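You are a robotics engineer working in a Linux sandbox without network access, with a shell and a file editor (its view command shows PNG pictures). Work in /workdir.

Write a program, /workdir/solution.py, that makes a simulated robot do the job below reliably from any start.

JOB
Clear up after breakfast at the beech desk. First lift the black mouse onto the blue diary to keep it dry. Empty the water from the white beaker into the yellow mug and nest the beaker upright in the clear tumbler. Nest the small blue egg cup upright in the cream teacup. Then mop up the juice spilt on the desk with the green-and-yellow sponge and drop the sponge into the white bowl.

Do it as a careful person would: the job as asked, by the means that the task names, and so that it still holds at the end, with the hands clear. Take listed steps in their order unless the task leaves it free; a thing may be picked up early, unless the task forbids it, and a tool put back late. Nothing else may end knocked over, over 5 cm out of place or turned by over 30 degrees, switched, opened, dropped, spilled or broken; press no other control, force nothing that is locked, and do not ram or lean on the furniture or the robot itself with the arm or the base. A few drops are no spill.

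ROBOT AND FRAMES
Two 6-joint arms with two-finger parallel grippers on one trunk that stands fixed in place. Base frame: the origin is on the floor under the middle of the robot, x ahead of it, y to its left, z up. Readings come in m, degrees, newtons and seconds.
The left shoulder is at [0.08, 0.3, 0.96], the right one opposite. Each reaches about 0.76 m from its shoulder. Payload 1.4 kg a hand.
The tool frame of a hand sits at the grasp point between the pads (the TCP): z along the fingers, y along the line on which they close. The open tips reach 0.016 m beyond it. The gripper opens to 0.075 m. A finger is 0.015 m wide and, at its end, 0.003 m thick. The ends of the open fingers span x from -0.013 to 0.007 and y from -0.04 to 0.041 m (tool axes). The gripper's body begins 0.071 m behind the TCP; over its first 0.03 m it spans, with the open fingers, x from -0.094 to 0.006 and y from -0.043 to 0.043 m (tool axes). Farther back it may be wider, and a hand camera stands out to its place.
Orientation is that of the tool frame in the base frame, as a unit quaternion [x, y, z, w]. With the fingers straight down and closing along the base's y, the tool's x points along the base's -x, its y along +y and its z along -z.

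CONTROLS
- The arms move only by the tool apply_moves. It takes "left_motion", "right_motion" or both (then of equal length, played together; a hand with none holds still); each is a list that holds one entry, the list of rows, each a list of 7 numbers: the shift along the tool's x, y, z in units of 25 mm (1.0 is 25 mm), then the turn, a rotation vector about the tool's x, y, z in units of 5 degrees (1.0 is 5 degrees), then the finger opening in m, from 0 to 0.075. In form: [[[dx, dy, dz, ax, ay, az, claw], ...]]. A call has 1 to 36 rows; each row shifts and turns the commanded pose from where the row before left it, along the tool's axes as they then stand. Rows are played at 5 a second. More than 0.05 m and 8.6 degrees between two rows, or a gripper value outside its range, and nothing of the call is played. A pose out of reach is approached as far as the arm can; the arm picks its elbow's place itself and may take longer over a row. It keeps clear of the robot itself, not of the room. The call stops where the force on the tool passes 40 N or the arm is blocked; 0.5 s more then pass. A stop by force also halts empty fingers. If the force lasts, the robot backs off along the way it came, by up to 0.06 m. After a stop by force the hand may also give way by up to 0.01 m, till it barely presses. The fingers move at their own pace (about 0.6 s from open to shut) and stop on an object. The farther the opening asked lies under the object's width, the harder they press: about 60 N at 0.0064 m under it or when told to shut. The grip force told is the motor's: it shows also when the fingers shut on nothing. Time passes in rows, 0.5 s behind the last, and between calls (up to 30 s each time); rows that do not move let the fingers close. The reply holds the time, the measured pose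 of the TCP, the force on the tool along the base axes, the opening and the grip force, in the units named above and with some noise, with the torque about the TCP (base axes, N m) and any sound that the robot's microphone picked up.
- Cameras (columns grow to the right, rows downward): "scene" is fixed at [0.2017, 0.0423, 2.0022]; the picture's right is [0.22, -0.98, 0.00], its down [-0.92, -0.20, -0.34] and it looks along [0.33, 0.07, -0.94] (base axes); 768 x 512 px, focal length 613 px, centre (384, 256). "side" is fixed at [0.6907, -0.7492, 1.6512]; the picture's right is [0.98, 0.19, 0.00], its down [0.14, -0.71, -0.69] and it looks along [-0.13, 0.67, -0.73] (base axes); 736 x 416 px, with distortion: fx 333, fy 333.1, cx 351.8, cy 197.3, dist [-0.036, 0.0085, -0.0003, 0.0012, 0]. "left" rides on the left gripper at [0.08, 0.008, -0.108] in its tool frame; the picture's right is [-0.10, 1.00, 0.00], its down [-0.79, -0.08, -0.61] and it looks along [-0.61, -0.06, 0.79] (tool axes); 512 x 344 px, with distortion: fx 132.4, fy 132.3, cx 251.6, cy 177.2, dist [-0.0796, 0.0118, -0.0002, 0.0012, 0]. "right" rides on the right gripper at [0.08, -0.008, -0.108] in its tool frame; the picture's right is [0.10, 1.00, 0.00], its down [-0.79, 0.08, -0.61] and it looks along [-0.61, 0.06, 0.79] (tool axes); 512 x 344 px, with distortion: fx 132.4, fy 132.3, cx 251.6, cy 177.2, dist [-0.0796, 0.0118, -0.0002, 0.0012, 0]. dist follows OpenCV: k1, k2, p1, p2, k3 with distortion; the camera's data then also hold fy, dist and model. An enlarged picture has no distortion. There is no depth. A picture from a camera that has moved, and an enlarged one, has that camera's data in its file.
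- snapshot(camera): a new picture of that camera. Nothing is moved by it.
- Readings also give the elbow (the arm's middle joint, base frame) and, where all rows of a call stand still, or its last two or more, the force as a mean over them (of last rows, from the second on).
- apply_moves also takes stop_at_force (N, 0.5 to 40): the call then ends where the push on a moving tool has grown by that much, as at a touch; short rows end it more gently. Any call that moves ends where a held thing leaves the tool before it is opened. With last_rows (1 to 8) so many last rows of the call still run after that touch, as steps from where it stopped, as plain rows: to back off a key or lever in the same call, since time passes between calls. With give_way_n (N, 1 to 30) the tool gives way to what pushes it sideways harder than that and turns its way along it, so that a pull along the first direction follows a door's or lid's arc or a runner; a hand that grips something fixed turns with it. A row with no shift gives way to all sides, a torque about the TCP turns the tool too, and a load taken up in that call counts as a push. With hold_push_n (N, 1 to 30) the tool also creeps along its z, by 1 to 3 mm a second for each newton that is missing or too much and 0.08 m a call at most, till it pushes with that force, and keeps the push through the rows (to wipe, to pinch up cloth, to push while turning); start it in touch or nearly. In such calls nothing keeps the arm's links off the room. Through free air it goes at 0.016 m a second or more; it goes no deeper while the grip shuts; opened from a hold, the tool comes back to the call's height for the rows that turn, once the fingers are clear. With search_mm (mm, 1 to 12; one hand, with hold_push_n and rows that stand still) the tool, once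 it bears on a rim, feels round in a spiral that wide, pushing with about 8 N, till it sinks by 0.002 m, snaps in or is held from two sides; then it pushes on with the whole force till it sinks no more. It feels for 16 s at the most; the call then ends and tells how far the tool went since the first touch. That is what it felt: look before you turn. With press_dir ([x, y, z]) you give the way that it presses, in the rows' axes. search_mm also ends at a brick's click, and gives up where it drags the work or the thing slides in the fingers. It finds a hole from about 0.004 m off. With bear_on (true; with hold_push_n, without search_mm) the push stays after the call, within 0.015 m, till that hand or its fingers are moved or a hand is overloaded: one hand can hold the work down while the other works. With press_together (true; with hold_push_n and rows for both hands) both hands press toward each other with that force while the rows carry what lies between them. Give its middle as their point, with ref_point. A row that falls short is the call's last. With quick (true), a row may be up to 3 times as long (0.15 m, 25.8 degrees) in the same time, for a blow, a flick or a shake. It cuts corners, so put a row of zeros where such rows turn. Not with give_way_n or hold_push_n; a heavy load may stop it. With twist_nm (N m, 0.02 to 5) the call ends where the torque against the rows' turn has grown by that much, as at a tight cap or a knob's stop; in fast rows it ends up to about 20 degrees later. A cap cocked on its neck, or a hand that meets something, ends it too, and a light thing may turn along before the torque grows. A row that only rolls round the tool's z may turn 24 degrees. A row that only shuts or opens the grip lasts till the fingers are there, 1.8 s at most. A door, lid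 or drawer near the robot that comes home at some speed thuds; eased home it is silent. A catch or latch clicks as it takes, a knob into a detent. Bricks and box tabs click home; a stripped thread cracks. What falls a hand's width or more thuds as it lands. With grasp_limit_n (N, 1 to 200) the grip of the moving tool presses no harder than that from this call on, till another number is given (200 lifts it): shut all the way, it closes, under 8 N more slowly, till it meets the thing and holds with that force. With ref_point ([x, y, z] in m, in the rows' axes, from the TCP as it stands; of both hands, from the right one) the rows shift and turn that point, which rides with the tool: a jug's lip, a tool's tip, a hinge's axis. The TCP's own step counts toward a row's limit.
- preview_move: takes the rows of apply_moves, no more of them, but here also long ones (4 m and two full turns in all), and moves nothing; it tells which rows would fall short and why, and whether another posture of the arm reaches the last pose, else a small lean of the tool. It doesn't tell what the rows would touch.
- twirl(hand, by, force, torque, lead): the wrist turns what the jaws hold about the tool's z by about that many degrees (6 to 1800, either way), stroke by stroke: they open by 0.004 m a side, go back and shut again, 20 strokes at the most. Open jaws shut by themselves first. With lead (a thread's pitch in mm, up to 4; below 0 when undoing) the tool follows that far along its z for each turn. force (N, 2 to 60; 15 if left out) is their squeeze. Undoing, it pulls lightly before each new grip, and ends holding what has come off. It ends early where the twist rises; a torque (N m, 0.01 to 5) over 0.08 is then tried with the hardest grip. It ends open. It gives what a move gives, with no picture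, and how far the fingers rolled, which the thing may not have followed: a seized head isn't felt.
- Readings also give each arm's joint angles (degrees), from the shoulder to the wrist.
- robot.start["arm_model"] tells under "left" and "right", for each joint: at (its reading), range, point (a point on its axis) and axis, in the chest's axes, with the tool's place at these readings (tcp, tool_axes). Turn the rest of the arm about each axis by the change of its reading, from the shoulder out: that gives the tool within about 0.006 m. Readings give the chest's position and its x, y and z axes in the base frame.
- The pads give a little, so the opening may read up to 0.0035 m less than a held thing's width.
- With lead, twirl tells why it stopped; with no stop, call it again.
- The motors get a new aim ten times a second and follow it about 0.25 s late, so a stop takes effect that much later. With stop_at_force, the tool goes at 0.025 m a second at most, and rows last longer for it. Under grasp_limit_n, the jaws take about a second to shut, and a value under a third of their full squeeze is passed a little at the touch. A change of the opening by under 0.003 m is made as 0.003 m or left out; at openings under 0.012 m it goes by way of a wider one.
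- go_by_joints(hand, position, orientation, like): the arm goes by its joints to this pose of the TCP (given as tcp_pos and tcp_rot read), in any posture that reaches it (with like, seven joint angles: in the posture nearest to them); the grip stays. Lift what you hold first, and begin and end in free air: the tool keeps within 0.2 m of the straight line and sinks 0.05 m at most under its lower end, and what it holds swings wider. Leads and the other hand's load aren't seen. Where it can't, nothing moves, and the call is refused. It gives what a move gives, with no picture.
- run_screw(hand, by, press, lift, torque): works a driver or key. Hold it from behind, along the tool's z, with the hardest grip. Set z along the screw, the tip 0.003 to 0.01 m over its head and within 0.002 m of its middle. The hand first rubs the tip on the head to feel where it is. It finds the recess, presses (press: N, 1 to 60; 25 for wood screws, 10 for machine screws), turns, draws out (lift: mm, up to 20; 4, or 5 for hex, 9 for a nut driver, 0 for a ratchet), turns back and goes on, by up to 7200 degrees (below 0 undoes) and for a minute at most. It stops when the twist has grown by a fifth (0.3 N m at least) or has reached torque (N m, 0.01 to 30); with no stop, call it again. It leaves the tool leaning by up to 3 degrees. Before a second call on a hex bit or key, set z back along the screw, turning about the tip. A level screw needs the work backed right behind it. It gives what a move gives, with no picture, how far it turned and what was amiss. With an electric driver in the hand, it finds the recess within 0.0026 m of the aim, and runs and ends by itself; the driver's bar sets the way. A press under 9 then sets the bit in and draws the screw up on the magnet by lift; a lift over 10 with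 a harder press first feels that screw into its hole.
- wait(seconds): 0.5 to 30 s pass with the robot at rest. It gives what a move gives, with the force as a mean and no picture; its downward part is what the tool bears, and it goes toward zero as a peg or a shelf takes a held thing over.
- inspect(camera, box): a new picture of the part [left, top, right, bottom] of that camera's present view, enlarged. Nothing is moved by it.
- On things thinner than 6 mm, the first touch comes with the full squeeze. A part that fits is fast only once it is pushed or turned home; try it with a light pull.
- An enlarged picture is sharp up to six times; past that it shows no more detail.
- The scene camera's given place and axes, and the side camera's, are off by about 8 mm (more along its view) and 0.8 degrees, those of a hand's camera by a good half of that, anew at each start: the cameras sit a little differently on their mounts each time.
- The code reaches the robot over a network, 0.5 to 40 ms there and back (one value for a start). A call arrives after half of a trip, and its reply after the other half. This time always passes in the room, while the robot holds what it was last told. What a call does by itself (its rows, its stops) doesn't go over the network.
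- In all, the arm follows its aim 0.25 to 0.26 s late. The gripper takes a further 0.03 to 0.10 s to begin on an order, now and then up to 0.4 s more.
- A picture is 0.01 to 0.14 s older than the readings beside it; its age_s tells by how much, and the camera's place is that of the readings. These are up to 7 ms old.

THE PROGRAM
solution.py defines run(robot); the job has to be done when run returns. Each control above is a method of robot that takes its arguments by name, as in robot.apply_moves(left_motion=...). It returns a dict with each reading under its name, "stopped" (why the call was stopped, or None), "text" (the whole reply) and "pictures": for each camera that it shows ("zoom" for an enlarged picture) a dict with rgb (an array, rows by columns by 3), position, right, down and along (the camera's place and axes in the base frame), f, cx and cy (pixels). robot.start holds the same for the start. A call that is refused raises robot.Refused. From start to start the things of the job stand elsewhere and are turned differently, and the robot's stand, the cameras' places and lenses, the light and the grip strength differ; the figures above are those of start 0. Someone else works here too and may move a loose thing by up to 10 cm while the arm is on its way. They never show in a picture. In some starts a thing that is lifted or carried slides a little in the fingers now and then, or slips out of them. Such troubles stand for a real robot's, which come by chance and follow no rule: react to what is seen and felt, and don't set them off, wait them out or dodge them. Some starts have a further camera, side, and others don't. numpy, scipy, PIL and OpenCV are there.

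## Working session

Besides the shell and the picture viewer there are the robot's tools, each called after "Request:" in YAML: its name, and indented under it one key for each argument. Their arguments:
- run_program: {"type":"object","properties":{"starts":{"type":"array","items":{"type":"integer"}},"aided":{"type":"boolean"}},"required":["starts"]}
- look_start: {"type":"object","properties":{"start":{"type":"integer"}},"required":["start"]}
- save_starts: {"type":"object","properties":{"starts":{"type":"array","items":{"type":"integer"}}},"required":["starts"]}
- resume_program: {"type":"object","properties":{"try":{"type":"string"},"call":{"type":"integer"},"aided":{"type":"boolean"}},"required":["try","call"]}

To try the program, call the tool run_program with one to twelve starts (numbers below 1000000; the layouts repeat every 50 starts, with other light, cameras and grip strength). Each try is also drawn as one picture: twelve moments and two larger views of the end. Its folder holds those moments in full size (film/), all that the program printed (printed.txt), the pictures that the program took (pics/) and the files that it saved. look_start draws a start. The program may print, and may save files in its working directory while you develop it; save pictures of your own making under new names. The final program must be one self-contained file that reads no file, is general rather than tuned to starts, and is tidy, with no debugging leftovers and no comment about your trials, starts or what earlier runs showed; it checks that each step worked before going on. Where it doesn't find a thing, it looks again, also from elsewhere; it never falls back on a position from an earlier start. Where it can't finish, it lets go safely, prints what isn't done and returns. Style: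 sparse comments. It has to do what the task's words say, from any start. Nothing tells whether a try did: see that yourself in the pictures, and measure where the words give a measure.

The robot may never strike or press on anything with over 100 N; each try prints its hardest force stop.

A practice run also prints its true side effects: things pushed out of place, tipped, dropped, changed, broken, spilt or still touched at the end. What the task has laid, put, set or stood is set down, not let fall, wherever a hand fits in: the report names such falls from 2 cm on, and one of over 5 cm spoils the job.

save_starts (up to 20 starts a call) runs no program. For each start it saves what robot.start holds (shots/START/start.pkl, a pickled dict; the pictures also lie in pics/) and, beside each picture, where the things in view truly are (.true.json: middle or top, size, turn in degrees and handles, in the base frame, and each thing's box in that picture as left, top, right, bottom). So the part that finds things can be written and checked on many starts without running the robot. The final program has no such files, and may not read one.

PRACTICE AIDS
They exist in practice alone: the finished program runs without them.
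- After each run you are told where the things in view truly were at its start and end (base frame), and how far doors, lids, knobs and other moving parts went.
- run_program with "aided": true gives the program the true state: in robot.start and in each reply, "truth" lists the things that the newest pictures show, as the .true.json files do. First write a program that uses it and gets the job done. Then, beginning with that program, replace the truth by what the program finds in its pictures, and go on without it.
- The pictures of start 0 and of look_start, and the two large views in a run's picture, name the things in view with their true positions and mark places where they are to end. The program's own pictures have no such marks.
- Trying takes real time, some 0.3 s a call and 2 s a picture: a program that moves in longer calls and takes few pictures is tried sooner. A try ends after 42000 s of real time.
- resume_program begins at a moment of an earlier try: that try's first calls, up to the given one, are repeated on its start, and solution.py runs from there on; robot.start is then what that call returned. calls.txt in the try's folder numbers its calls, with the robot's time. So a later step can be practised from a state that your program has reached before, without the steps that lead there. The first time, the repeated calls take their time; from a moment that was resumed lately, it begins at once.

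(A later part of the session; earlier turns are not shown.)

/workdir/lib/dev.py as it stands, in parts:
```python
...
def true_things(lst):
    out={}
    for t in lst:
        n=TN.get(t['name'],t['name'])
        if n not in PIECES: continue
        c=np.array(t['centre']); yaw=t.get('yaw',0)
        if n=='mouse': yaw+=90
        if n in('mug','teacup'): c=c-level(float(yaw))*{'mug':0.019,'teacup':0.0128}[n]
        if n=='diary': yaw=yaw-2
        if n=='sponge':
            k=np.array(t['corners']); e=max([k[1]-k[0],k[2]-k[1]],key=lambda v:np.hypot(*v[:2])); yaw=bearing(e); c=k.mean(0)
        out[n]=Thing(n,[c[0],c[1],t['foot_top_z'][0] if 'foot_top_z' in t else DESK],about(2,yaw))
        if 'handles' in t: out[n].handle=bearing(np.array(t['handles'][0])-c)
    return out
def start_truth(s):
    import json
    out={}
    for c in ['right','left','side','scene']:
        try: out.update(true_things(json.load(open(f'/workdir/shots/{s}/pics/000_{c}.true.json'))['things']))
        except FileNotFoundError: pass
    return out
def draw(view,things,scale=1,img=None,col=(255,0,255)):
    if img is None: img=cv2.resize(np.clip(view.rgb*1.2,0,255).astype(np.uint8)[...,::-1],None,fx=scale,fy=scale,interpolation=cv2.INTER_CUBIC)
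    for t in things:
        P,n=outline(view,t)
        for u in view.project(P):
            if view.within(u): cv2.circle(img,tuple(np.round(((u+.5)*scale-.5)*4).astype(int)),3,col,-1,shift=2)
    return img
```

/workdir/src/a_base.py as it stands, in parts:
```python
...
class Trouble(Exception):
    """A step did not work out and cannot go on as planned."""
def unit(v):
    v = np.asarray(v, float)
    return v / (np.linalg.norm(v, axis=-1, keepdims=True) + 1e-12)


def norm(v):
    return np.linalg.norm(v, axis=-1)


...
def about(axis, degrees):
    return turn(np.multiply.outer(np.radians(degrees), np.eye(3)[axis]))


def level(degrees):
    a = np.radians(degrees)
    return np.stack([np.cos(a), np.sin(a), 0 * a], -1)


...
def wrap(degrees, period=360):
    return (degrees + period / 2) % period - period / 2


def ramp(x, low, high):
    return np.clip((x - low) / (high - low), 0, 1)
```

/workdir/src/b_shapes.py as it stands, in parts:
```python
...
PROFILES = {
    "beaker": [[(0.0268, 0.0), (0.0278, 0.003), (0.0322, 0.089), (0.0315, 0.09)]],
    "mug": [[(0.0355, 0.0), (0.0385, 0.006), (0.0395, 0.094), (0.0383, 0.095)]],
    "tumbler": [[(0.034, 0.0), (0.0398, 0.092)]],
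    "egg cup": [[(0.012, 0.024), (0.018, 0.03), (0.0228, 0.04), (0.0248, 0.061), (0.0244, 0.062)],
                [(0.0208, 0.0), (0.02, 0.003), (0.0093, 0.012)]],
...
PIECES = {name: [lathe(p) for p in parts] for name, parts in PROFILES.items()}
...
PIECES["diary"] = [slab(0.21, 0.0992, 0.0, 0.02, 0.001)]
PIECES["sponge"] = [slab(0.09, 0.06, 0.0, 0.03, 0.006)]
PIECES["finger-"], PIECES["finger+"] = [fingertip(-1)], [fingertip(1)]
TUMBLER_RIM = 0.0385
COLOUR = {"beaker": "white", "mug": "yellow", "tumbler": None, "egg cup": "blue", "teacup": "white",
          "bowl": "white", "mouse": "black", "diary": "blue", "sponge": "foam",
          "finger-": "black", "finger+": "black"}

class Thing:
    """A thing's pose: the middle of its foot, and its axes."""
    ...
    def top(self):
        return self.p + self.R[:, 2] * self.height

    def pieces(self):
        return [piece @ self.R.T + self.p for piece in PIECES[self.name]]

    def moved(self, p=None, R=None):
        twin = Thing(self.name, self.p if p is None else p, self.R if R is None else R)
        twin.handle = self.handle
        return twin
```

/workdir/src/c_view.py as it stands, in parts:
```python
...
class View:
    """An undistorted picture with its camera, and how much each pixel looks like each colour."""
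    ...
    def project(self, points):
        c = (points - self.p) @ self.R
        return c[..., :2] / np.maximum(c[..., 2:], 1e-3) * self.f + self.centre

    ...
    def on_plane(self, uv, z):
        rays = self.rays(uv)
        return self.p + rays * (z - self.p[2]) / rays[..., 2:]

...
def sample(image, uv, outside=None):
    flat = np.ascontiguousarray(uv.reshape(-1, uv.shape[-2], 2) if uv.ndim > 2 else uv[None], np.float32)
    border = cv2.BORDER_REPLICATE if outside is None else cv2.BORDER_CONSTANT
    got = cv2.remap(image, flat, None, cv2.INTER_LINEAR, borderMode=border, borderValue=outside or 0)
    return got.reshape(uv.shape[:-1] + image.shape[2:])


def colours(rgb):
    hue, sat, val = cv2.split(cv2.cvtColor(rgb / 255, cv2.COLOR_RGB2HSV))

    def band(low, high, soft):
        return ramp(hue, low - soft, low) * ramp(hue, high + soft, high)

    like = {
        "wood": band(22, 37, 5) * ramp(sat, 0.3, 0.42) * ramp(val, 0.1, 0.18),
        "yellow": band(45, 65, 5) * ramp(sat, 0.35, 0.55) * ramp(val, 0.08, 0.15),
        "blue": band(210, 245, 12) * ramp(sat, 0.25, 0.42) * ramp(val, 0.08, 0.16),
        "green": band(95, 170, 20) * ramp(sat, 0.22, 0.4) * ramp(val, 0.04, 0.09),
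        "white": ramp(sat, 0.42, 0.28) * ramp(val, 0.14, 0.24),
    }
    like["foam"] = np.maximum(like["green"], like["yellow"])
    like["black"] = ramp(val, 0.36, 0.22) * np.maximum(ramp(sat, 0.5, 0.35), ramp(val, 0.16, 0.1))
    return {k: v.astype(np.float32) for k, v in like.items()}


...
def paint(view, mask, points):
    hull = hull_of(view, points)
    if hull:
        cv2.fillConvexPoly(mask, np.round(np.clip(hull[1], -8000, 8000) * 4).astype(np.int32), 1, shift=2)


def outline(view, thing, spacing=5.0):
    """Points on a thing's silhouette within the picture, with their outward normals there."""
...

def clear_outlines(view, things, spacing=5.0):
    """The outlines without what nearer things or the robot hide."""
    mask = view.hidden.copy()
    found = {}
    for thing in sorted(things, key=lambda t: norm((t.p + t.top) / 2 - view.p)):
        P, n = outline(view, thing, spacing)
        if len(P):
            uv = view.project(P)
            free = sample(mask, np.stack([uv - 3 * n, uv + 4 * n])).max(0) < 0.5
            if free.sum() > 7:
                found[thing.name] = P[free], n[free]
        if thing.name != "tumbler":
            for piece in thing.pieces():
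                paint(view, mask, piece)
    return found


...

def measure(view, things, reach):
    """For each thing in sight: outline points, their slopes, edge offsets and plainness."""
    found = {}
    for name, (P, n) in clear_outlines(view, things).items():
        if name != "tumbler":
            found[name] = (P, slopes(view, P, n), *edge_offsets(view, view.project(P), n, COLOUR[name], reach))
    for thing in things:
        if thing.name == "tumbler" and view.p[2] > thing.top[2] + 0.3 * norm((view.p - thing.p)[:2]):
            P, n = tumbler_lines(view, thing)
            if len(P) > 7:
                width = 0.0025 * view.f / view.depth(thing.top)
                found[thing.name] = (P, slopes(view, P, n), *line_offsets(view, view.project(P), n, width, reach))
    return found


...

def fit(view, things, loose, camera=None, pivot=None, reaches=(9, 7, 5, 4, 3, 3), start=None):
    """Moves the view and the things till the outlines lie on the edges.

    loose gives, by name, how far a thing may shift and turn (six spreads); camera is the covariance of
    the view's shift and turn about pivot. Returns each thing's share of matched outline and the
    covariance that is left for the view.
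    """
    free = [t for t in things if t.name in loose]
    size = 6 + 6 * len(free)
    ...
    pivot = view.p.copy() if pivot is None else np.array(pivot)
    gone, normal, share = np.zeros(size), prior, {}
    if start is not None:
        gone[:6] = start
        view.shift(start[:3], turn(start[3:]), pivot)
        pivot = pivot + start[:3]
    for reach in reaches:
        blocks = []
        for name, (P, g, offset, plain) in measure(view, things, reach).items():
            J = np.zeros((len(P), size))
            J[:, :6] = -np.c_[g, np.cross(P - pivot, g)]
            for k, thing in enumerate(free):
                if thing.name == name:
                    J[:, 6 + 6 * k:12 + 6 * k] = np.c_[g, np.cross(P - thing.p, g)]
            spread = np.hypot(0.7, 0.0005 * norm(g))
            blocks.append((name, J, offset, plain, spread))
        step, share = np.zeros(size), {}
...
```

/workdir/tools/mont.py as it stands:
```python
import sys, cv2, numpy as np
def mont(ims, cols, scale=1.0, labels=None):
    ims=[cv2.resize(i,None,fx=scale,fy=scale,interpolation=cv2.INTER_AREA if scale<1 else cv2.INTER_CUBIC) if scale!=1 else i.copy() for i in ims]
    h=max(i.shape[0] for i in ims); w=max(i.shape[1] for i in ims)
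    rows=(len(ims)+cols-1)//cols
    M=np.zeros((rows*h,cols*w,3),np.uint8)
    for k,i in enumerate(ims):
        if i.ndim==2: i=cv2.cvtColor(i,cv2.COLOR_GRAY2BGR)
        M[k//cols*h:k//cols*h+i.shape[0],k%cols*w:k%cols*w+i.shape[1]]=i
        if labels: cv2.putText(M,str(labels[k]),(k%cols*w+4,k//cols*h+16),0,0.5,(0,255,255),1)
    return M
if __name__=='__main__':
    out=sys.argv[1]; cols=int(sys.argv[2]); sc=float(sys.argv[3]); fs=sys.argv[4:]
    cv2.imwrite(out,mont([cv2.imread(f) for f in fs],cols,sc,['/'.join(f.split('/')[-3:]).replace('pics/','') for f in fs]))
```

View /workdir/view/a.png

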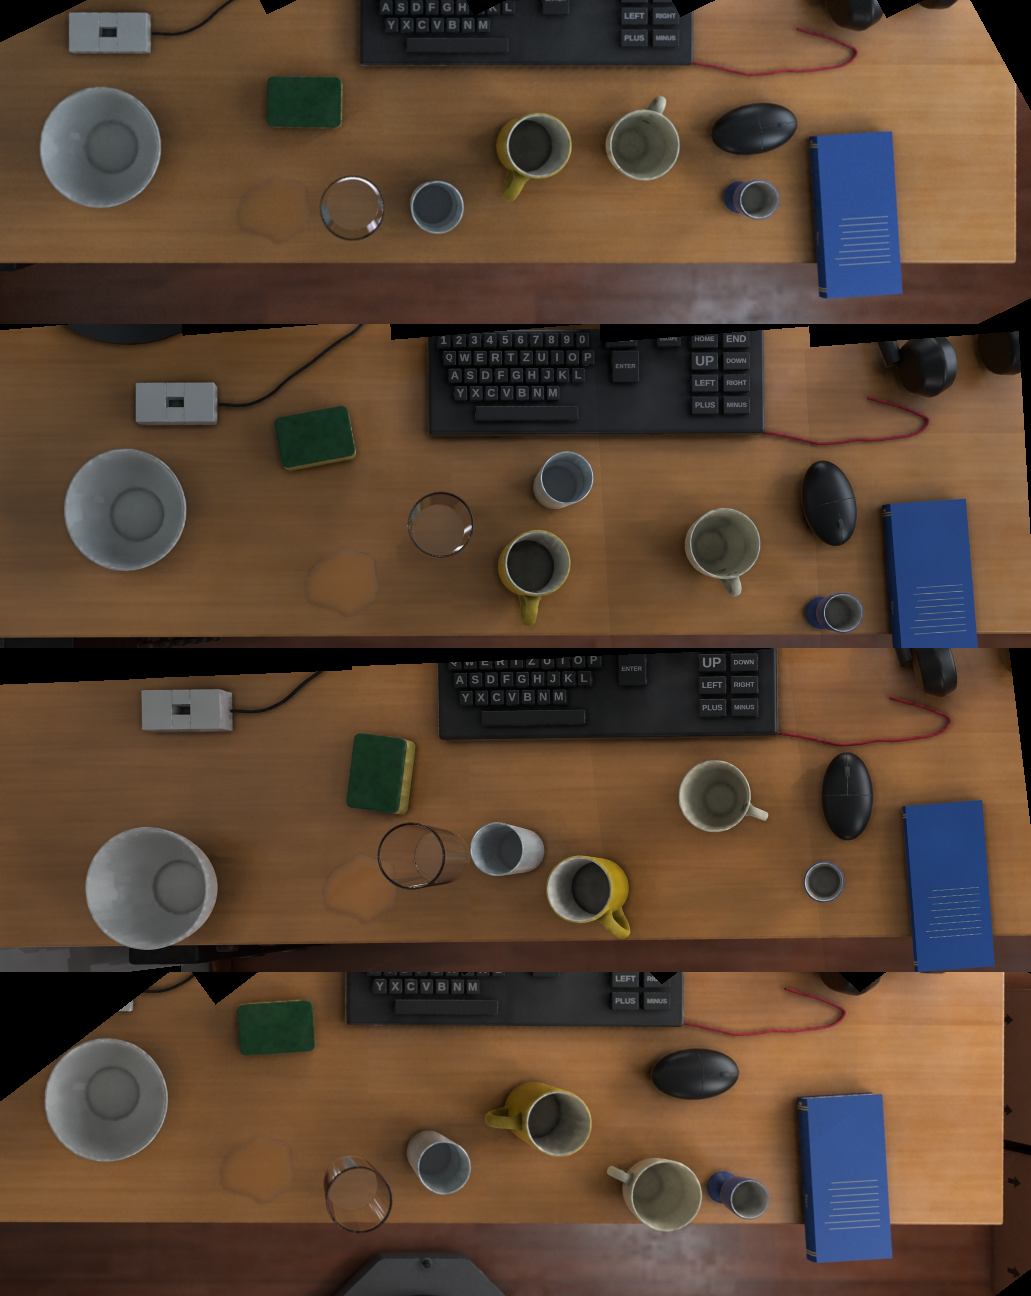

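```bash
cd /workdir; cat > src/e_survey.py <<'EOF'


# ---------------------------------------------------------------- the desk from above

AREA = np.array([[0.9, 0.84, DESK], [0.36, -0.84, DESK]])
NAMES = ("diary", "bowl", "teacup", "mug", "beaker", "egg cup", "tumbler", "mouse", "sponge")
CUPS = NAMES[1:7]


def plan_view(whole, tiles, pixel=0.001):
    """The overhead camera's pictures joined into one that looks straight down."""
    place = np.array(whole["position"])
    f = (place[2] - DESK) / pixel
    size = np.round((AREA[0] - AREA[1])[1::-1] / pixel).astype(int)
    centre = (AREA[0] - place)[1::-1] / pixel
    to_rays = np.array([[0, -1, centre[1]], [-1, 0, centre[0]], [0, 0, -f]])
    joined = None
    for picture in [whole, *tiles]:
        lens = np.array([[picture["f"], 0, picture["cx"] - 0.5], [0, picture["f"], picture["cy"] - 0.5], [0, 0, 1]])
        warp = lens @ np.array([picture[k] for k in ("right", "down", "along")]) @ to_rays
        rgb, flags = picture["rgb"].astype(np.float32), cv2.INTER_LINEAR | cv2.WARP_INVERSE_MAP
        inside = np.pad(np.ones_like(rgb[3:-3, 3:-3, 0]), 3)
        weight = cv2.warpPerspective(cv2.blur(inside, (5, 5)), warp, tuple(size), flags=flags)[..., None]
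        rgb = cv2.warpPerspective(rgb, warp, tuple(size), flags=flags)
        if joined is None:
            joined, unseen = rgb, weight[..., 0] < 0.5
        elif weight.sum() > 100:
            gain = (joined * weight).sum((0, 1)) / (rgb * weight).sum((0, 1))
            joined += (rgb * gain - joined) * weight
    view = View(dict(rgb=np.clip(joined, 0, 255), f=f, cx=centre[0] + 0.5, cy=centre[1] + 0.5, position=place,
                     right=[0, -1, 0], down=[-1, 0, 0], along=[0, 0, -1]))
    view.hidden[unseen] = 1
    return view


def peaks(score, count, apart):
    score, found = score.copy(), []
    for _ in range(count):
        _, value, _, at = cv2.minMaxLoc(score)
        found.append((value, at))
        cv2.circle(score, at, apart, -1, -1)
    return found


class Finder:
    """Looks for things in a plan view."""

    STEP = 2

    def __init__(self, view):
        self.view = view
        small = self.shrink(view.rgb)
        dx, dy = (cv2.Sobel(small, -1, *order) / 4 / (0.5 * norm(small)[..., None] + 40) for order in ((1, 0), (0, 1)))
        strength = (dx * dx + dy * dy).sum(-1) + 0.07 ** 2
        self.edges = (dx * dx - dy * dy).sum(-1) / strength, 2 * (dx * dy).sum(-1) / strength
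        self.like = {name: self.shrink(like * (1 - view.hidden)) for name, like in view.like.items()}

    def shrink(self, image):
        return cv2.resize(image, None, fx=1 / self.STEP, fy=1 / self.STEP, interpolation=cv2.INTER_AREA)

    def grid(self, z, extent):
        pixel = self.STEP * (self.view.p[2] - z) / self.view.f
        n = int(extent / pixel) + 1
        down, right = np.mgrid[-n:n + 1, -n:n + 1].astype(np.float32) * pixel
        return -down, -right

    def mean(self, image, kernel):
        return cv2.filter2D(image, -1, kernel.astype(np.float32) / kernel.sum(), borderType=cv2.BORDER_CONSTANT)

    def place(self, at, z, foot):
        return self.view.on_plane((np.array(at) + 0.5) * self.STEP - 0.5, z) * [1, 1, 0] + UP * foot

    def cups(self, name, foot):
        cup = Thing(name, UP * foot)
        x, y = self.grid(cup.top[2], cup.radius + 0.02)
        r = np.hypot(x, y) + 1e-6
        ring = np.exp(-0.5 * ((r - cup.radius + 0.001) / 0.0015) ** 2)
        kernels = (y * y - x * x) / r ** 2, 2 * x * y / r ** 2
        score = sum(cv2.filter2D(e, -1, (ring * k / ring.sum()).astype(np.float32)) for e, k in zip(self.edges, kernels))
        inside = self.mean(self.like["wood" if name == "tumbler" else "white"], r < cup.radius - 0.003)
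        score *= ramp(inside, 0.0, 0.4)
        if name in ("mug", "egg cup"):
            score *= ramp(self.mean(self.like[HUE[name]], r < cup.radius + 0.015), -0.01, 0.05)
        return [Thing(name, self.place(at, cup.top[2], foot)) for value, at in peaks(score, 4, 12) if value > 0.12]

    def blocks(self, name, foot):
        half = PIECES[name][0].max(0)
        z = foot + half[2] * (0.5 if name == "mouse" else 1)
        x, y = self.grid(z, norm(half[:2]) + 0.01)
        scores, yaws = [], np.arange(0, 180, 7.5 if name == "diary" else 15)
        for yaw in yaws:
            c, s, _ = level(yaw)
            a, b = np.abs(c * x + s * y), np.abs(c * y - s * x)
            inner, outer = ((np.hypot if name == "mouse" else np.maximum)(a / (half[0] + m), b / (half[1] + m)) < 1
                            for m in (0, 0.009))
            kernel = inner / inner.sum() - (outer & ~inner) / (outer & ~inner).sum()
            scores.append(cv2.filter2D(self.like[HUE[name]], -1, kernel.astype(np.float32)))
        best = np.argmax(scores, 0)
        return [Thing(name, self.place(at, z, foot), about(2, yaws[best[at[::-1]]]))
                for value, at in peaks(np.max(scores, 0), 3, 25) if value > 0.2]

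    def confirm(self, thing, others=()):
        """Fits the thing to the picture and tells how well it lies there."""
        yaw = 0 if thing.name in CUPS else 0.2
        fit(self.view, [thing, *others], {thing.name: [0.01, 0.01, 0, 0, 0, yaw]}, reaches=(9, 6, 4, 3), only=thing.name)
        return agreement(self.view, [thing, *others]).get(thing.name, (0, 0))[0]

    def find(self, name, others, foot=DESK):
        tries = (self.cups if name in CUPS else self.blocks)(name, foot)
        scores = [self.confirm(thing, others) for thing in tries]
        return sorted(zip(scores, tries), key=lambda pair: -pair[0])

    def handle(self, cup):
        angles = np.arange(0, 360, 4.0)
        points = cup.p + level(angles)[:, None] * (cup.radius + np.linspace(0.008, 0.022, 5))[:, None]
        like = self.view.like[HUE[cup.name]].copy()
        body = np.zeros_like(like)
        paint(self.view, body, cup.pieces()[0])
        body = cv2.dilate(body, np.ones((5, 5)))
        score = sum(sample(like * (1 - body) + 0.3 * body, self.view.project(points + UP * cup.height * part)).mean(1)
                    for part in (0.4, 0.6, 0.8))
        return float(angles[np.argmax(score + np.roll(score, 1) + np.roll(score, -1))])
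EOF
python3 - <<'EOF'
import re
s=open('src/b_shapes.py').read()
s=s.replace('''COLOUR = {"beaker": "white", "mug": "yellow", "tumbler": None, "egg cup": "blue", "teacup": "white",
          "bowl": "white", "mouse": "black", "diary": "blue", "sponge": "foam",
          "finger-": "black", "finger+": "black"}''','''HUE = {"beaker": "white", "mug": "yellow", "tumbler": None, "egg cup": "blue", "teacup": "white", "bowl": "white",
       "mouse": "black", "diary": "blue", "sponge": "green", "finger-": "black", "finger+": "black"}
COLOUR = {**HUE, "mug": "yellow cup", "egg cup": "blue cup", "sponge": "foam"}''')
open('src/b_shapes.py','w').write(s)
s=open('src/c_view.py').read()
s=s.replace('''    like["foam"] = np.maximum(like["green"], like["yellow"])
''','''    like["foam"] = np.maximum(like["green"], like["yellow"])
    like["yellow cup"] = np.maximum(like["yellow"], 0.5 * like["white"])
    like["blue cup"] = np.maximum(like["blue"], 0.5 * like["white"])
''')
s=s.replace('''def clear_outlines(view, things, spacing=5.0):
    """The outlines without what nearer things or the robot hide."""
    mask = view.hidden.copy()
    found = {}
    for thing in sorted(things, key=lambda t: norm((t.p + t.top) / 2 - view.p)):
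        P, n = outline(view, thing, spacing)
        if len(P):''','''def clear_outlines(view, things, only=None):
    """The outlines without what nearer things or the robot hide."""
    mask = view.hidden.copy()
    found = {}
    for thing in sorted(things, key=lambda t: (t.name == "diary", norm((t.p + t.top) / 2 - view.p))):
        P, n = outline(view, thing) if only in (None, thing.name) else ((), ())
        if len(P):''')
s=s.replace('''def measure(view, things, reach):''','''def measure(view, things, reach, only=None):''')
s=s.replace('''    for name, (P, n) in clear_outlines(view, things).items():
        if name != "tumbler":''','''    for name, (P, n) in clear_outlines(view, things, only).items():
        if name != "tumbler":''')
s=s.replace('''        if thing.name == "tumbler" and view.p[2]''','''        if thing.name == "tumbler" and only in (None, "tumbler") and view.p[2]''')
s=s.replace('reaches=(9, 7, 5, 4, 3, 3), start=None):','reaches=(9, 7, 5, 4, 3, 3), start=None, only=None):')
s=s.replace('in measure(view, things, reach).items():','in measure(view, things, reach, only).items():')
s+='''

def agreement(view, things):
    """For each thing in sight: the share of its outline that lies on an edge of its colour, and the outline's size."""
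    found = {}
    for name, (P, g, offset, plain) in measure(view, things, 4).items():
        near = np.abs(offset) < 2 * np.hypot(0.7, 0.0005 * norm(g))
        found[name] = float(np.mean(near * ramp(plain, 0.08, 0.35))), len(P)
    return found
'''
open('src/c_view.py','w').write(s)
EOF
cat > /tmp/d.py <<'EOF'
import sys; sys.path.insert(0,'lib'); from dev import *
import time
for s in (1,3,6,9,12,17,23):
    log,st=pickle.load(open(f'runs/007_start{s}/log.pkl','rb'))
    t0=time.time()
    v=plan_view([e['pic'] for e in log if e['tag']=='scene'][0],[e['pic'] for e in log if e['tag']=='tile']); F=Finder(v); T=start_truth(s); t1=time.time()
    line=[];A=[];B=[];H=[]
    for n in NAMES:
        r=F.find(n,[]); line.append('%s '%n[:3]+'/'.join('%.2f%s'%(a,'*' if norm(t.p-T[n].p)<0.04 else '') for a,t in r[:3]))
        if r: A.append(r[0][1].p[:2]);B.append(T[n].p[:2])
        if n in('mug','teacup'): H.append(round(wrap(F.handle(r[0][1])-T[n].handle)))
        if n in('mouse','sponge','diary'): H.append(round(wrap(r[0][1].yaw-T[n].yaw,180),1))
    A=np.array(A);B=np.array(B); M=np.c_[A,np.ones(len(A))]; res=B-M@np.linalg.lstsq(M,B,rcond=None)[0]
    print(s,'%.1f %.1f'%(t1-t0,time.time()-t1),' '.join(line),'\n    shift',(A-B).mean(0)*1000,'res',np.round(norm(res)*1000,1),H)
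EOF
python3 /tmp/d.py
```

```text
1 0.4 0.8 dia 0.79*/0.42/0.36 bow 0.99*/0.19/0.18 tea 0.98*/0.43/0.31 mug 0.87*/0.54/0.28* bea 1.00*/0.47/0.36 egg 0.95/0.95*/0.26* tum 0.70*/0.26/0.24 mou 0.83*/0.40/0.30 spo 0.52*/0.27*/0.18 
    shift [-3.446 43.135] res [ 67.8  59.4   7.6  18.   96.1 313.2 104.2  23.7  16.1] [3.7, -3, 2, 1.2, 1.1]
3 0.4 0.8 dia 0.53*/0.38/0.26 bow 0.60*/0.33/0.32 tea 0.93*/0.36/0.32 mug 0.92*/0.57/0.30 bea 1.00*/0.66/0.40 egg 0.98*/0.26/0.19* tum 0.70*/0.25/0.21 mou 0.69*/0.33/0.32 spo 0.52*/0.20/0.16 
    shift [-0.381  5.597] res [1.4 1.  0.6 1.4 0.4 0.8 1.1 1.7 1.1] [3.8, -2, -4, -2.4, -0.1]
6 0.3 0.8 dia 0.84*/0.58/0.56 bow 1.00*/0.29/0.28 tea 0.98*/0.53/0.36 mug 0.85*/0.54/0.20* bea 0.83*/0.56/0.31 egg 0.97*/0.31/0.25 tum 0.92*/0.23/0.12 mou 0.98*/0.42/0.39 spo 0.80*/0.33/0.26* 
    shift [-12.909   6.587] res [0.4 0.4 0.9 0.5 1.  0.8 0.4 0.4 1.1] [4.5, 2, 0, 0.5, -0.1]
9 0.3 0.8 dia 0.99*/0.63/0.59 bow 1.00*/0.21/0.12* tea 0.98*/0.40/0.30 mug 0.93*/0.74/0.27* bea 1.00*/0.53/0.53 egg 1.00*/0.32/0.30* tum 0.86*/0.34/0.20 mou 0.99*/0.63/0.32 spo 0.95*/0.28/0.28 
    shift [-5.609  0.833] res [0.2 1.1 0.9 1.  0.7 0.3 0.1 0.4 1.8] [4.0, 0, 2, 0.7, -0.0]
12 0.3 0.8 dia 0.77*/0.58/0.52 bow 1.00*/0.25/0.17 tea 1.00*/0.49/0.35 mug 0.92*/0.70/0.43* bea 0.83*/0.51/0.46 egg 1.00*/0.40/0.13 tum 0.91*/0.26/0.21 mou 1.00*/0.44/0.33 spo 0.44*/0.16*/0.15 
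    shift [ 11.457 -18.16 ] res [1.2 0.8 0.4 1.  1.  0.4 0.2 0.2 0.3] [4.4, -1, -2, 0.7, 7.7]
17 0.3 0.8 dia 0.93*/0.61/0.50 bow 0.85*/0.25/0.13* tea 0.98*/0.51/0.31 mug 0.93*/0.51/0.25* bea 1.00*/0.49/0.42 egg 1.00*/0.26*/0.20 tum 0.91*/0.34/0.18 mou 1.00*/0.48/0.22 spo 0.76*/0.29*/0.17 
    shift [-11.915 -10.363] res [0.8 0.9 0.6 2.1 0.3 0.6 0.6 0.7 2.2] [4.7, 0, 2, 0.5, 0.5]
23 0.3 0.8 dia 0.68*/0.38/0.26 bow 1.00*/0.22/0.14* tea 0.92*/0.40/0.30 mug 0.75*/0.35/0.21 bea 0.80*/0.65/0.44 egg 1.00*/0.41/0.24 tum 0.96*/0.24/0.21 mou 0.98*/0.52/0.21 spo 0.53*/0.24*/0.19 
    shift [13.05  16.179] res [1.2 1.5 0.5 0.5 1.3 0.2 0.3 0.4 0.8] [3.5, 90, 5, -0.5, -2.4]
```

```bash
cd /workdir; sed -i "s/if n=='diary': yaw=yaw-2/if n=='diary': yaw=yaw+2/" lib/dev.py; cat > /tmp/d2.py <<'EOF'
import sys; sys.path.insert(0,'lib'); from dev import *
ims=[]
for s,names in ((1,['sponge']),(3,['sponge','diary','bowl','mouse']),(12,['sponge']),(23,['sponge','mug'])):
    log,st=pickle.load(open(f'runs/007_start{s}/log.pkl','rb'))
    v=plan_view([e['pic'] for e in log if e['tag']=='scene'][0],[e['pic'] for e in log if e['tag']=='tile']); F=Finder(v)
    for n in names:
        t=F.find(n,[])[0][1]; k=2 if n in('diary','bowl') else 3
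        im=draw(v,[t],k); c=(v.project((t.p+t.top)/2)*k).astype(int); im=cv2.copyMakeBorder(im,200,200,200,200,0)
        ims.append(im[c[1]+20:c[1]+380,c[0]+20:c[0]+380])
cv2.imwrite('view/a.png',mont(ims,4))
EOF
python3 /tmp/d2.py
```

```text
(no output)
```

View /workdir/view/a.png

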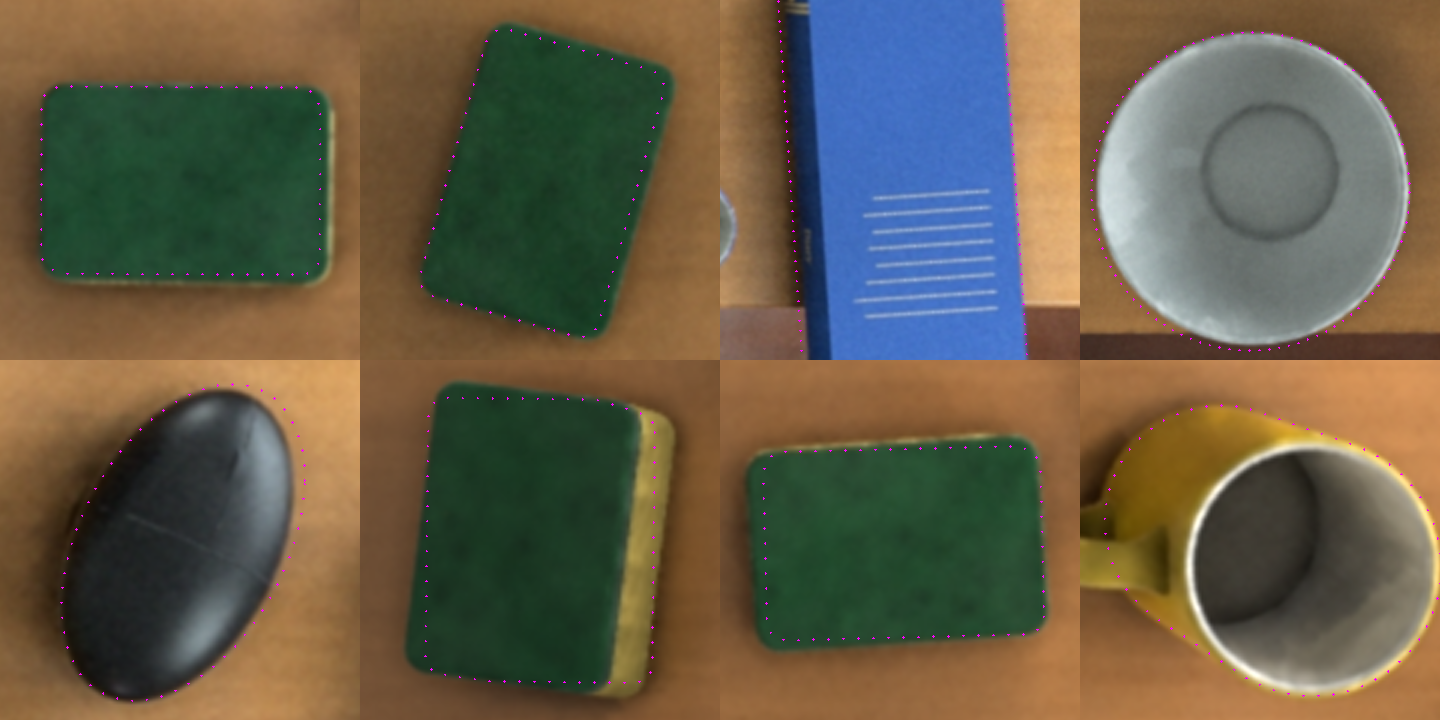

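```bash
cd /workdir; sed -i 's/slab(0.09, 0.06, 0.0, 0.03, 0.006)/slab(0.093, 0.063, 0.0, 0.032, 0.007)/' src/b_shapes.py; cat > /tmp/p.py <<'EOF'
import sys; sys.path.insert(0,'lib'); from dev import *
ims=[]
for s in (1,3,6,9,12,17,23):
    log,st=pickle.load(open(f'runs/007_start{s}/log.pkl','rb'))
    v=plan_view([e['pic'] for e in log if e['tag']=='scene'][0],[e['pic'] for e in log if e['tag']=='tile'])
    a=v.rgb[220:440,420:640]; L=np.log(a+4)
    def hp(c,k): 
        c=cv2.GaussianBlur(c,(0,0),1.0); return np.clip(128+k*(c-np.median(c)),0,255).astype(np.uint8)[...,None].repeat(3,2)
    ims.append(np.concatenate([a[...,::-1].astype(np.uint8),hp(L[...,0]-L[...,2],500),hp(L[...,0]-L[...,1],1200),hp(L[...,1]-L[...,2]-1.3*(L[...,0]-L[...,1]),1000),hp(L.mean(-1),500)]))
cv2.imwrite('view/a.png',np.concatenate(ims,1))
EOF
python3 /tmp/p.py
```

```text
(no output)
```

View /workdir/view/a.png

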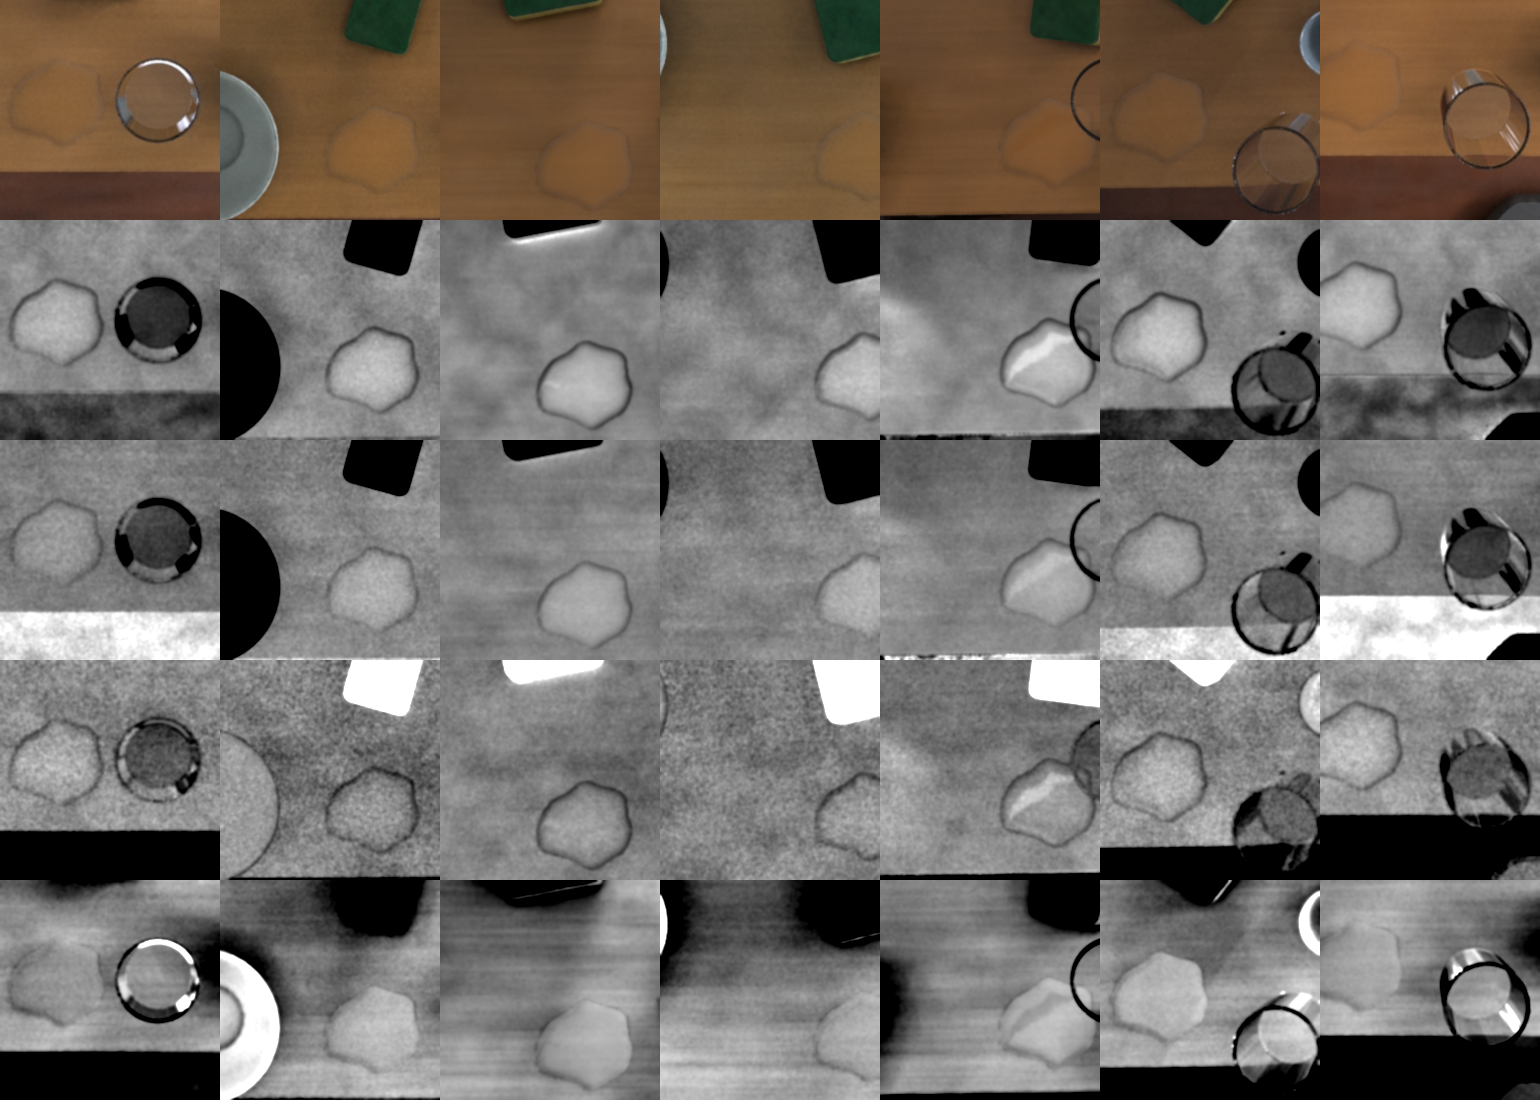

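```bash
cd /workdir; python3 - <<'EOF'
s=open('src/e_survey.py').read()
s=s[:s.index('    def confirm(self')]
s=s.replace('''def plan_view(whole, tiles, pixel=0.001):
    """The overhead camera's pictures joined into one that looks straight down."""
    place = np.array(whole["position"])
''','''def plan_view(whole, tiles, lift=0.0, pixel=0.001):
    """The overhead camera's pictures joined into one that looks straight down."""
    place = np.array(whole["position"]) + UP * lift
''')
s=s.replace('''        return [Thing(name, self.place(at, cup.top[2], foot)) for value, at in peaks(score, 4, 12) if value > 0.12]''',
'''        return [(value, Thing(name, self.place(at, cup.top[2], foot))) for value, at in peaks(score, 5, 12) if value > 0.12]''')
s=s.replace('''        return [Thing(name, self.place(at, z, foot), about(2, yaws[best[at[::-1]]]))''','''        return [(value, Thing(name, self.place(at, z, foot), about(2, yaws[best[at[::-1]]])))''')
s+='''    def tries(self, name, foot=DESK):
        return (self.cups if name in CUPS else self.blocks)(name, foot)

    def confirm(self, thing, others=()):
        """Fits the thing to the picture and tells how well it lies there."""
        yaw = 0 if thing.name in CUPS else 0.2
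        fit(self.view, [thing, *others], {thing.name: [0.01, 0.01, 0, 0, 0, yaw]}, reaches=(9, 6, 4, 3), only=thing.name)
        share, size = agreement(self.view, [thing, *others], thing.name).get(thing.name, (0, 0))
        return share * min(1, size / 20)

    def find(self, name, others, foot=DESK):
        """The likeliest place of a thing that stands apart from the others."""
        found = [(self.confirm(thing, others) + 0.3 * value, thing) for value, thing in self.tries(name, foot)
                 if all(gap(other, thing.p + UP * 0.01) > 0.012 for other in others)]
        score, thing = max(found, key=lambda pair: pair[0], default=(0, None))
        return thing if score > 0.62 else None

    def handle(self, cup, things):
        angles = np.arange(0, 360, 4.0)
        points = cup.p + level(angles)[:, None] * (cup.radius + np.linspace(0.008, 0.022, 5))[:, None]
        bodies = self.covered([thing.moved(handle=False) for thing in things], 2)
        like = self.view.like[HUE[cup.name]] * (1 - bodies) + 0.25 * bodies
        score = sum(sample(like, self.view.project(points + UP * cup.height * part)).mean(1) for part in (0.4, 0.6, 0.8))
        return float(angles[np.argmax(score + np.roll(score, 1) + np.roll(score, -1))])

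    def covered(self, things, margin):
        mask = np.zeros_like(self.view.hidden)
        for thing in things:
            for piece in thing.pieces() + thing.handle_piece():
                paint(self.view, mask, piece)
        return cv2.dilate(mask, disc(margin))

    def height_error(self, things):
        """By how much the camera is higher than given, from the sizes of the things."""
        rows = []
        for name, (P, g, offset, plain) in measure(self.view, things, 4).items():
            if name in ("diary", "bowl", "teacup", "mug", "beaker"):
                lever = np.sum(g * (P - P.mean(0)) * [1, 1, 0], 1)
                shifts = np.c_[g[:, :2]] * np.sqrt(plain)[:, None]
                both = np.c_[lever, offset] * np.sqrt(plain)[:, None]
                rows.append(both - shifts @ np.linalg.lstsq(shifts, both, rcond=None)[0])
        lever, offset = np.concatenate(rows + [[[100.0, 0.0]]]).T
        return -float(lever @ offset / (lever @ lever)) * (self.view.p[2] - DESK)

    def front_edge(self):
        """A point of the desk's front edge, and the level direction from it onto the desk."""
        wood = cv2.morphologyEx((self.view.like["wood"] > 0.5).astype(np.uint8), cv2.MORPH_OPEN, disc(5))
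        contours = cv2.findContours(wood, cv2.RETR_EXTERNAL, cv2.CHAIN_APPROX_SIMPLE)[0]
        if not contours:
            raise Trouble("the desk is not in sight")
        hull = cv2.approxPolyDP(cv2.convexHull(max(contours, key=cv2.contourArea)), 4, True)[:, 0]
        corners = self.view.on_plane(hull, DESK)
        sides = np.roll(corners, -1, 0) - corners
        inward = unit(np.cross(UP, sides))
        inward *= np.sign(np.sum(inward * (corners.mean(0) - corners), 1))[:, None]
        k = np.argmax(norm(sides) * inward[:, 0])
        return corners[k], inward[k]

    def on_desk(self, edge, margin):
        down, right = np.indices(self.view.hidden.shape)
        return (self.view.on_plane(np.dstack([right, down]), DESK) - edge[0]) @ edge[1] > margin

    def clutter(self, things, edge):
        """Distance from whatever else stands on the desk."""
        other = (self.view.like["wood"] < 0.3) & (self.covered(things, 9) < 0.5) & self.on_desk(edge, 0.03)
        other = cv2.morphologyEx((other & (self.view.hidden < 0.5)).astype(np.uint8), cv2.MORPH_OPEN, disc(5))
        return cv2.distanceTransform(1 - other, cv2.DIST_L2, 5) * (self.view.p[2] - DESK) / self.view.f

    def wet(self, things, edge):
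        """Points of the desk under juice: deeper in colour than the wood round them, within a grey line."""
        bare = (self.view.like["wood"] > 0.3) & (self.covered(things, 3) < 0.5) & self.on_desk(edge, 0.004)
        depth = cv2.GaussianBlur(np.log((self.view.rgb[..., 0] + 4) / (self.view.rgb[..., 2] + 4)), (0, 0), 1.0)
        inner = cv2.erode(bare.astype(np.uint8), disc(4)).astype(np.float32)
        weight = inner
        for _ in range(2):
            usual = cv2.blur(depth * weight, (121, 121)) / (cv2.blur(weight, (121, 121)) + 1e-6)
            weight = inner * (depth < usual + 0.02)
        line = cv2.morphologyEx(depth, cv2.MORPH_BLACKHAT, disc(4))
        deep = bare & (cv2.GaussianBlur(depth, (0, 0), 1.0) > usual + 0.03) & (line < 0.05)
        count, labels = cv2.connectedComponents(cv2.morphologyEx(deep.astype(np.uint8), cv2.MORPH_OPEN, disc(2)))
        near_line = cv2.dilate(line * inner, disc(5)) > 0.06
        border = (labels > 0) & (cv2.erode((labels > 0).astype(np.uint8), disc(1)) == 0)
        length = np.bincount(labels[border], minlength=count)
        lined = np.bincount(labels[border & near_line], minlength=count)
        wet = np.isin(labels, np.flatnonzero((lined > 0.55 * length) & (length > 30)))
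        return cv2.dilate(wet.astype(np.uint8), disc(3))
'''
open('src/e_survey.py','w').write(s)

s=open('src/b_shapes.py').read()
s=s.replace('''    def moved(self, p=None, R=None):
        twin = Thing(self.name, self.p if p is None else p, self.R if R is None else R)
        twin.handle = self.handle
        return twin''','''    def handle_piece(self):
        if self.handle is None:
            return []
        corners = [[x, y, z] for x in (0.03, HANDLE[self.name]) for y in (-0.007, 0.007) for z in (0.015, self.height - 0.005)]
        return [corners @ about(2, self.handle).T + self.p]

    def moved(self, p=None, R=None, handle=True):
        twin = Thing(self.name, self.p if p is None else p, self.R if R is None else R)
        twin.handle = self.handle if handle else None
        return twin


def outside(*excess):
    """Distance from a block, given how far a point lies beyond each pair of its faces."""
    excess = np.stack(np.broadcast_arrays(*excess))
    return np.sqrt(np.sum(np.maximum(excess, 0) ** 2, 0)) + np.minimum(excess.max(0), 0)


def gap(thing, points, hollow=False):
    """How far the points are from a standing thing."""
    x, y, z = np.moveaxis((points - thing.p) @ thing.R, -1, 0)
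    above = z - thing.height
    if thing.name not in PROFILES:
        a, b = PIECES[thing.name][0].max(0)[:2]
        if thing.name != "mouse":
            return outside(np.abs(x) - a, np.abs(y) - b, above)
        k = np.hypot(x / a, y / b)
        return outside(k * (k - 1) / (np.hypot(x / a ** 2, y / b ** 2) + 1e-9), above)
    radii, heights = np.array(PROFILES[thing.name][0]).T
    beyond = np.hypot(x, y) - (thing.radius if thing.name == "egg cup" else np.interp(z, heights, radii))
    distance = outside(np.abs(beyond + WALL / 2) - WALL / 2 if hollow else beyond, above)
    if thing.handle is not None:
        x, y, _ = np.moveaxis((points - thing.p) @ about(2, thing.handle), -1, 0)
        reach = (HANDLE[thing.name] - thing.radius) / 2
        distance = np.minimum(distance, outside(np.abs(x - thing.radius - reach) - reach, np.abs(y) - 0.007, above + 0.005))
    return distance''')
s=s.replace('TUMBLER_RIM = 0.0385\n','TUMBLER_RIM = 0.0385\nWALL = 0.003\nHANDLE = {"mug": 0.078, "teacup": 0.07}\n')
open('src/b_shapes.py','w').write(s)
s=open('src/c_view.py').read()
s=s.replace('def agreement(view, things):','def agreement(view, things, only=None):').replace('in measure(view, things, 4).items():','in measure(view, things, 4, only).items():')
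s=s.replace('def colours(rgb):','''def disc(radius):
    return cv2.getStructuringElement(cv2.MORPH_ELLIPSE, (2 * radius + 1, 2 * radius + 1))


def colours(rgb):''')
open('src/c_view.py','w').write(s)
EOF
cat > /tmp/d.py <<'EOF'
import sys; sys.path.insert(0,'lib'); from dev import *
import time
ims=[]
for s in (1,3,6,9,12,17,23):
    log,st=pickle.load(open(f'runs/007_start{s}/log.pkl','rb'))
    t0=time.time(); lift=0; T=start_truth(s)
    for it in range(2):
        v=plan_view([e['pic'] for e in log if e['tag']=='scene'][0],[e['pic'] for e in log if e['tag']=='tile'],lift); F=Finder(v)
        got={}
        for n in NAMES:
            t=F.find(n,list(got.values()))
            if t: got[n]=t
        dl=F.height_error(list(got.values())); lift+=dl
    L=list(got.values())
    H=[]
    for n in('mug','teacup'): got[n].handle=F.handle(got[n],L); H.append(round(wrap(got[n].handle-T[n].handle)))
    for n in('mouse','sponge','diary'): H.append(round(wrap(got[n].yaw-T[n].yaw,180),1))
    A=np.array([t.p[:2] for t in L]);B=np.array([T[t.name].p[:2] for t in L]); M=np.c_[A,np.ones(len(A))]; W=np.linalg.lstsq(M,B,rcond=None)[0]; res=B-M@W
    t1=time.time(); e=F.front_edge(); cl=F.clutter(L,e); w=F.wet(L,e)
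    print(s,'%.1f %.1f'%(t1-t0,time.time()-t1),len(L),'lift %.3f %.3f'%(lift,dl),W[:2].ravel(),'res',np.round(norm(res)*1000,1),H,np.array([a for a,b in agreement(v,L).values()]).round(2))
    im=draw(v,L); im[cl==0]=im[cl==0]//2+np.uint8([0,0,120]); cv2.drawContours(im,cv2.findContours(w,0,1)[0],-1,(255,255,0),2)
    a=v.project(e[0]+np.cross(UP,e[1])*2);b=v.project(e[0]-np.cross(UP,e[1])*2); cv2.line(im,tuple(a.astype(int)),tuple(b.astype(int)),(0,255,0),2)
    ims.append(cv2.resize(im,None,fx=.42,fy=.42,interpolation=cv2.INTER_AREA))
cv2.imwrite('view/a.png',mont(ims,2))
EOF
python3 /tmp/d.py
```

```text
1 2.3 0.1 9 lift 0.011 -0.000 [ 0.999  0.    -0.     0.998] res [0.3 0.4 1.  1.2 0.1 0.1 0.4 0.1 0.9] [-2, 1, 0.2, 0.4, -0.3] [1.   0.88 1.   1.   1.   1.   0.99 0.97 0.66]
3 2.3 0.1 9 lift 0.023 0.001 [ 0.999 -0.003  0.002  0.997] res [0.2 0.6 0.3 1.2 0.1 0.4 1.  0.3 0.2] [-4, -2, -0.4, -0.2, -0.2] [1.   1.   1.   0.95 0.92 0.96 1.   0.97 0.93]
6 2.2 0.1 9 lift -0.002 0.000 [ 1.003 -0.012  0.003  0.999] res [0.1 0.1 0.8 0.5 0.9 0.2 0.7 0.2 0.6] [0, 2, 0.3, -0.1, 0.5] [0.83 0.85 0.98 1.   0.98 0.97 1.   0.9  0.92]
9 2.2 0.1 9 lift 0.006 -0.000 [ 1.001 -0.003  0.001  0.998] res [0.1 0.4 0.9 0.9 0.2 0.1 0.2 0.1 0.4] [2, 0, 0.5, 0.1, -0.0] [0.94 1.   0.98 0.77 1.   0.98 1.   0.99 0.82]
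12 2.3 0.1 9 lift -0.012 0.001 [ 0.997 -0.016  0.013  1.001] res [0.3 0.7 0.5 0.8 0.4 0.1 0.3 0.1 0.2] [-2, -1, 0.7, 1.3, 0.4] [1.   1.   1.   0.92 1.   1.   1.   0.98 0.93]
17 2.2 0.1 9 lift -0.012 -0.000 [ 0.996 -0.016  0.014  0.996] res [0.5 0.4 0.5 1.  0.3 0.3 0.8 0.4 0.4] [2, 0, 0.7, 0.6, 0.7] [0.94 1.   0.98 1.   1.   0.84 1.   0.99 0.93]
23 2.4 0.2 9 lift 0.002 0.001 [ 0.997  0.003 -0.003  0.999] res [1.3 1.  0.3 1.  1.4 0.2 0.4 0.2 0.2] [5, 90, -0.5, 0.1, -0.5] [1.   1.   0.76 0.75 0.93 0.98 1.   0.69 0.96]
```

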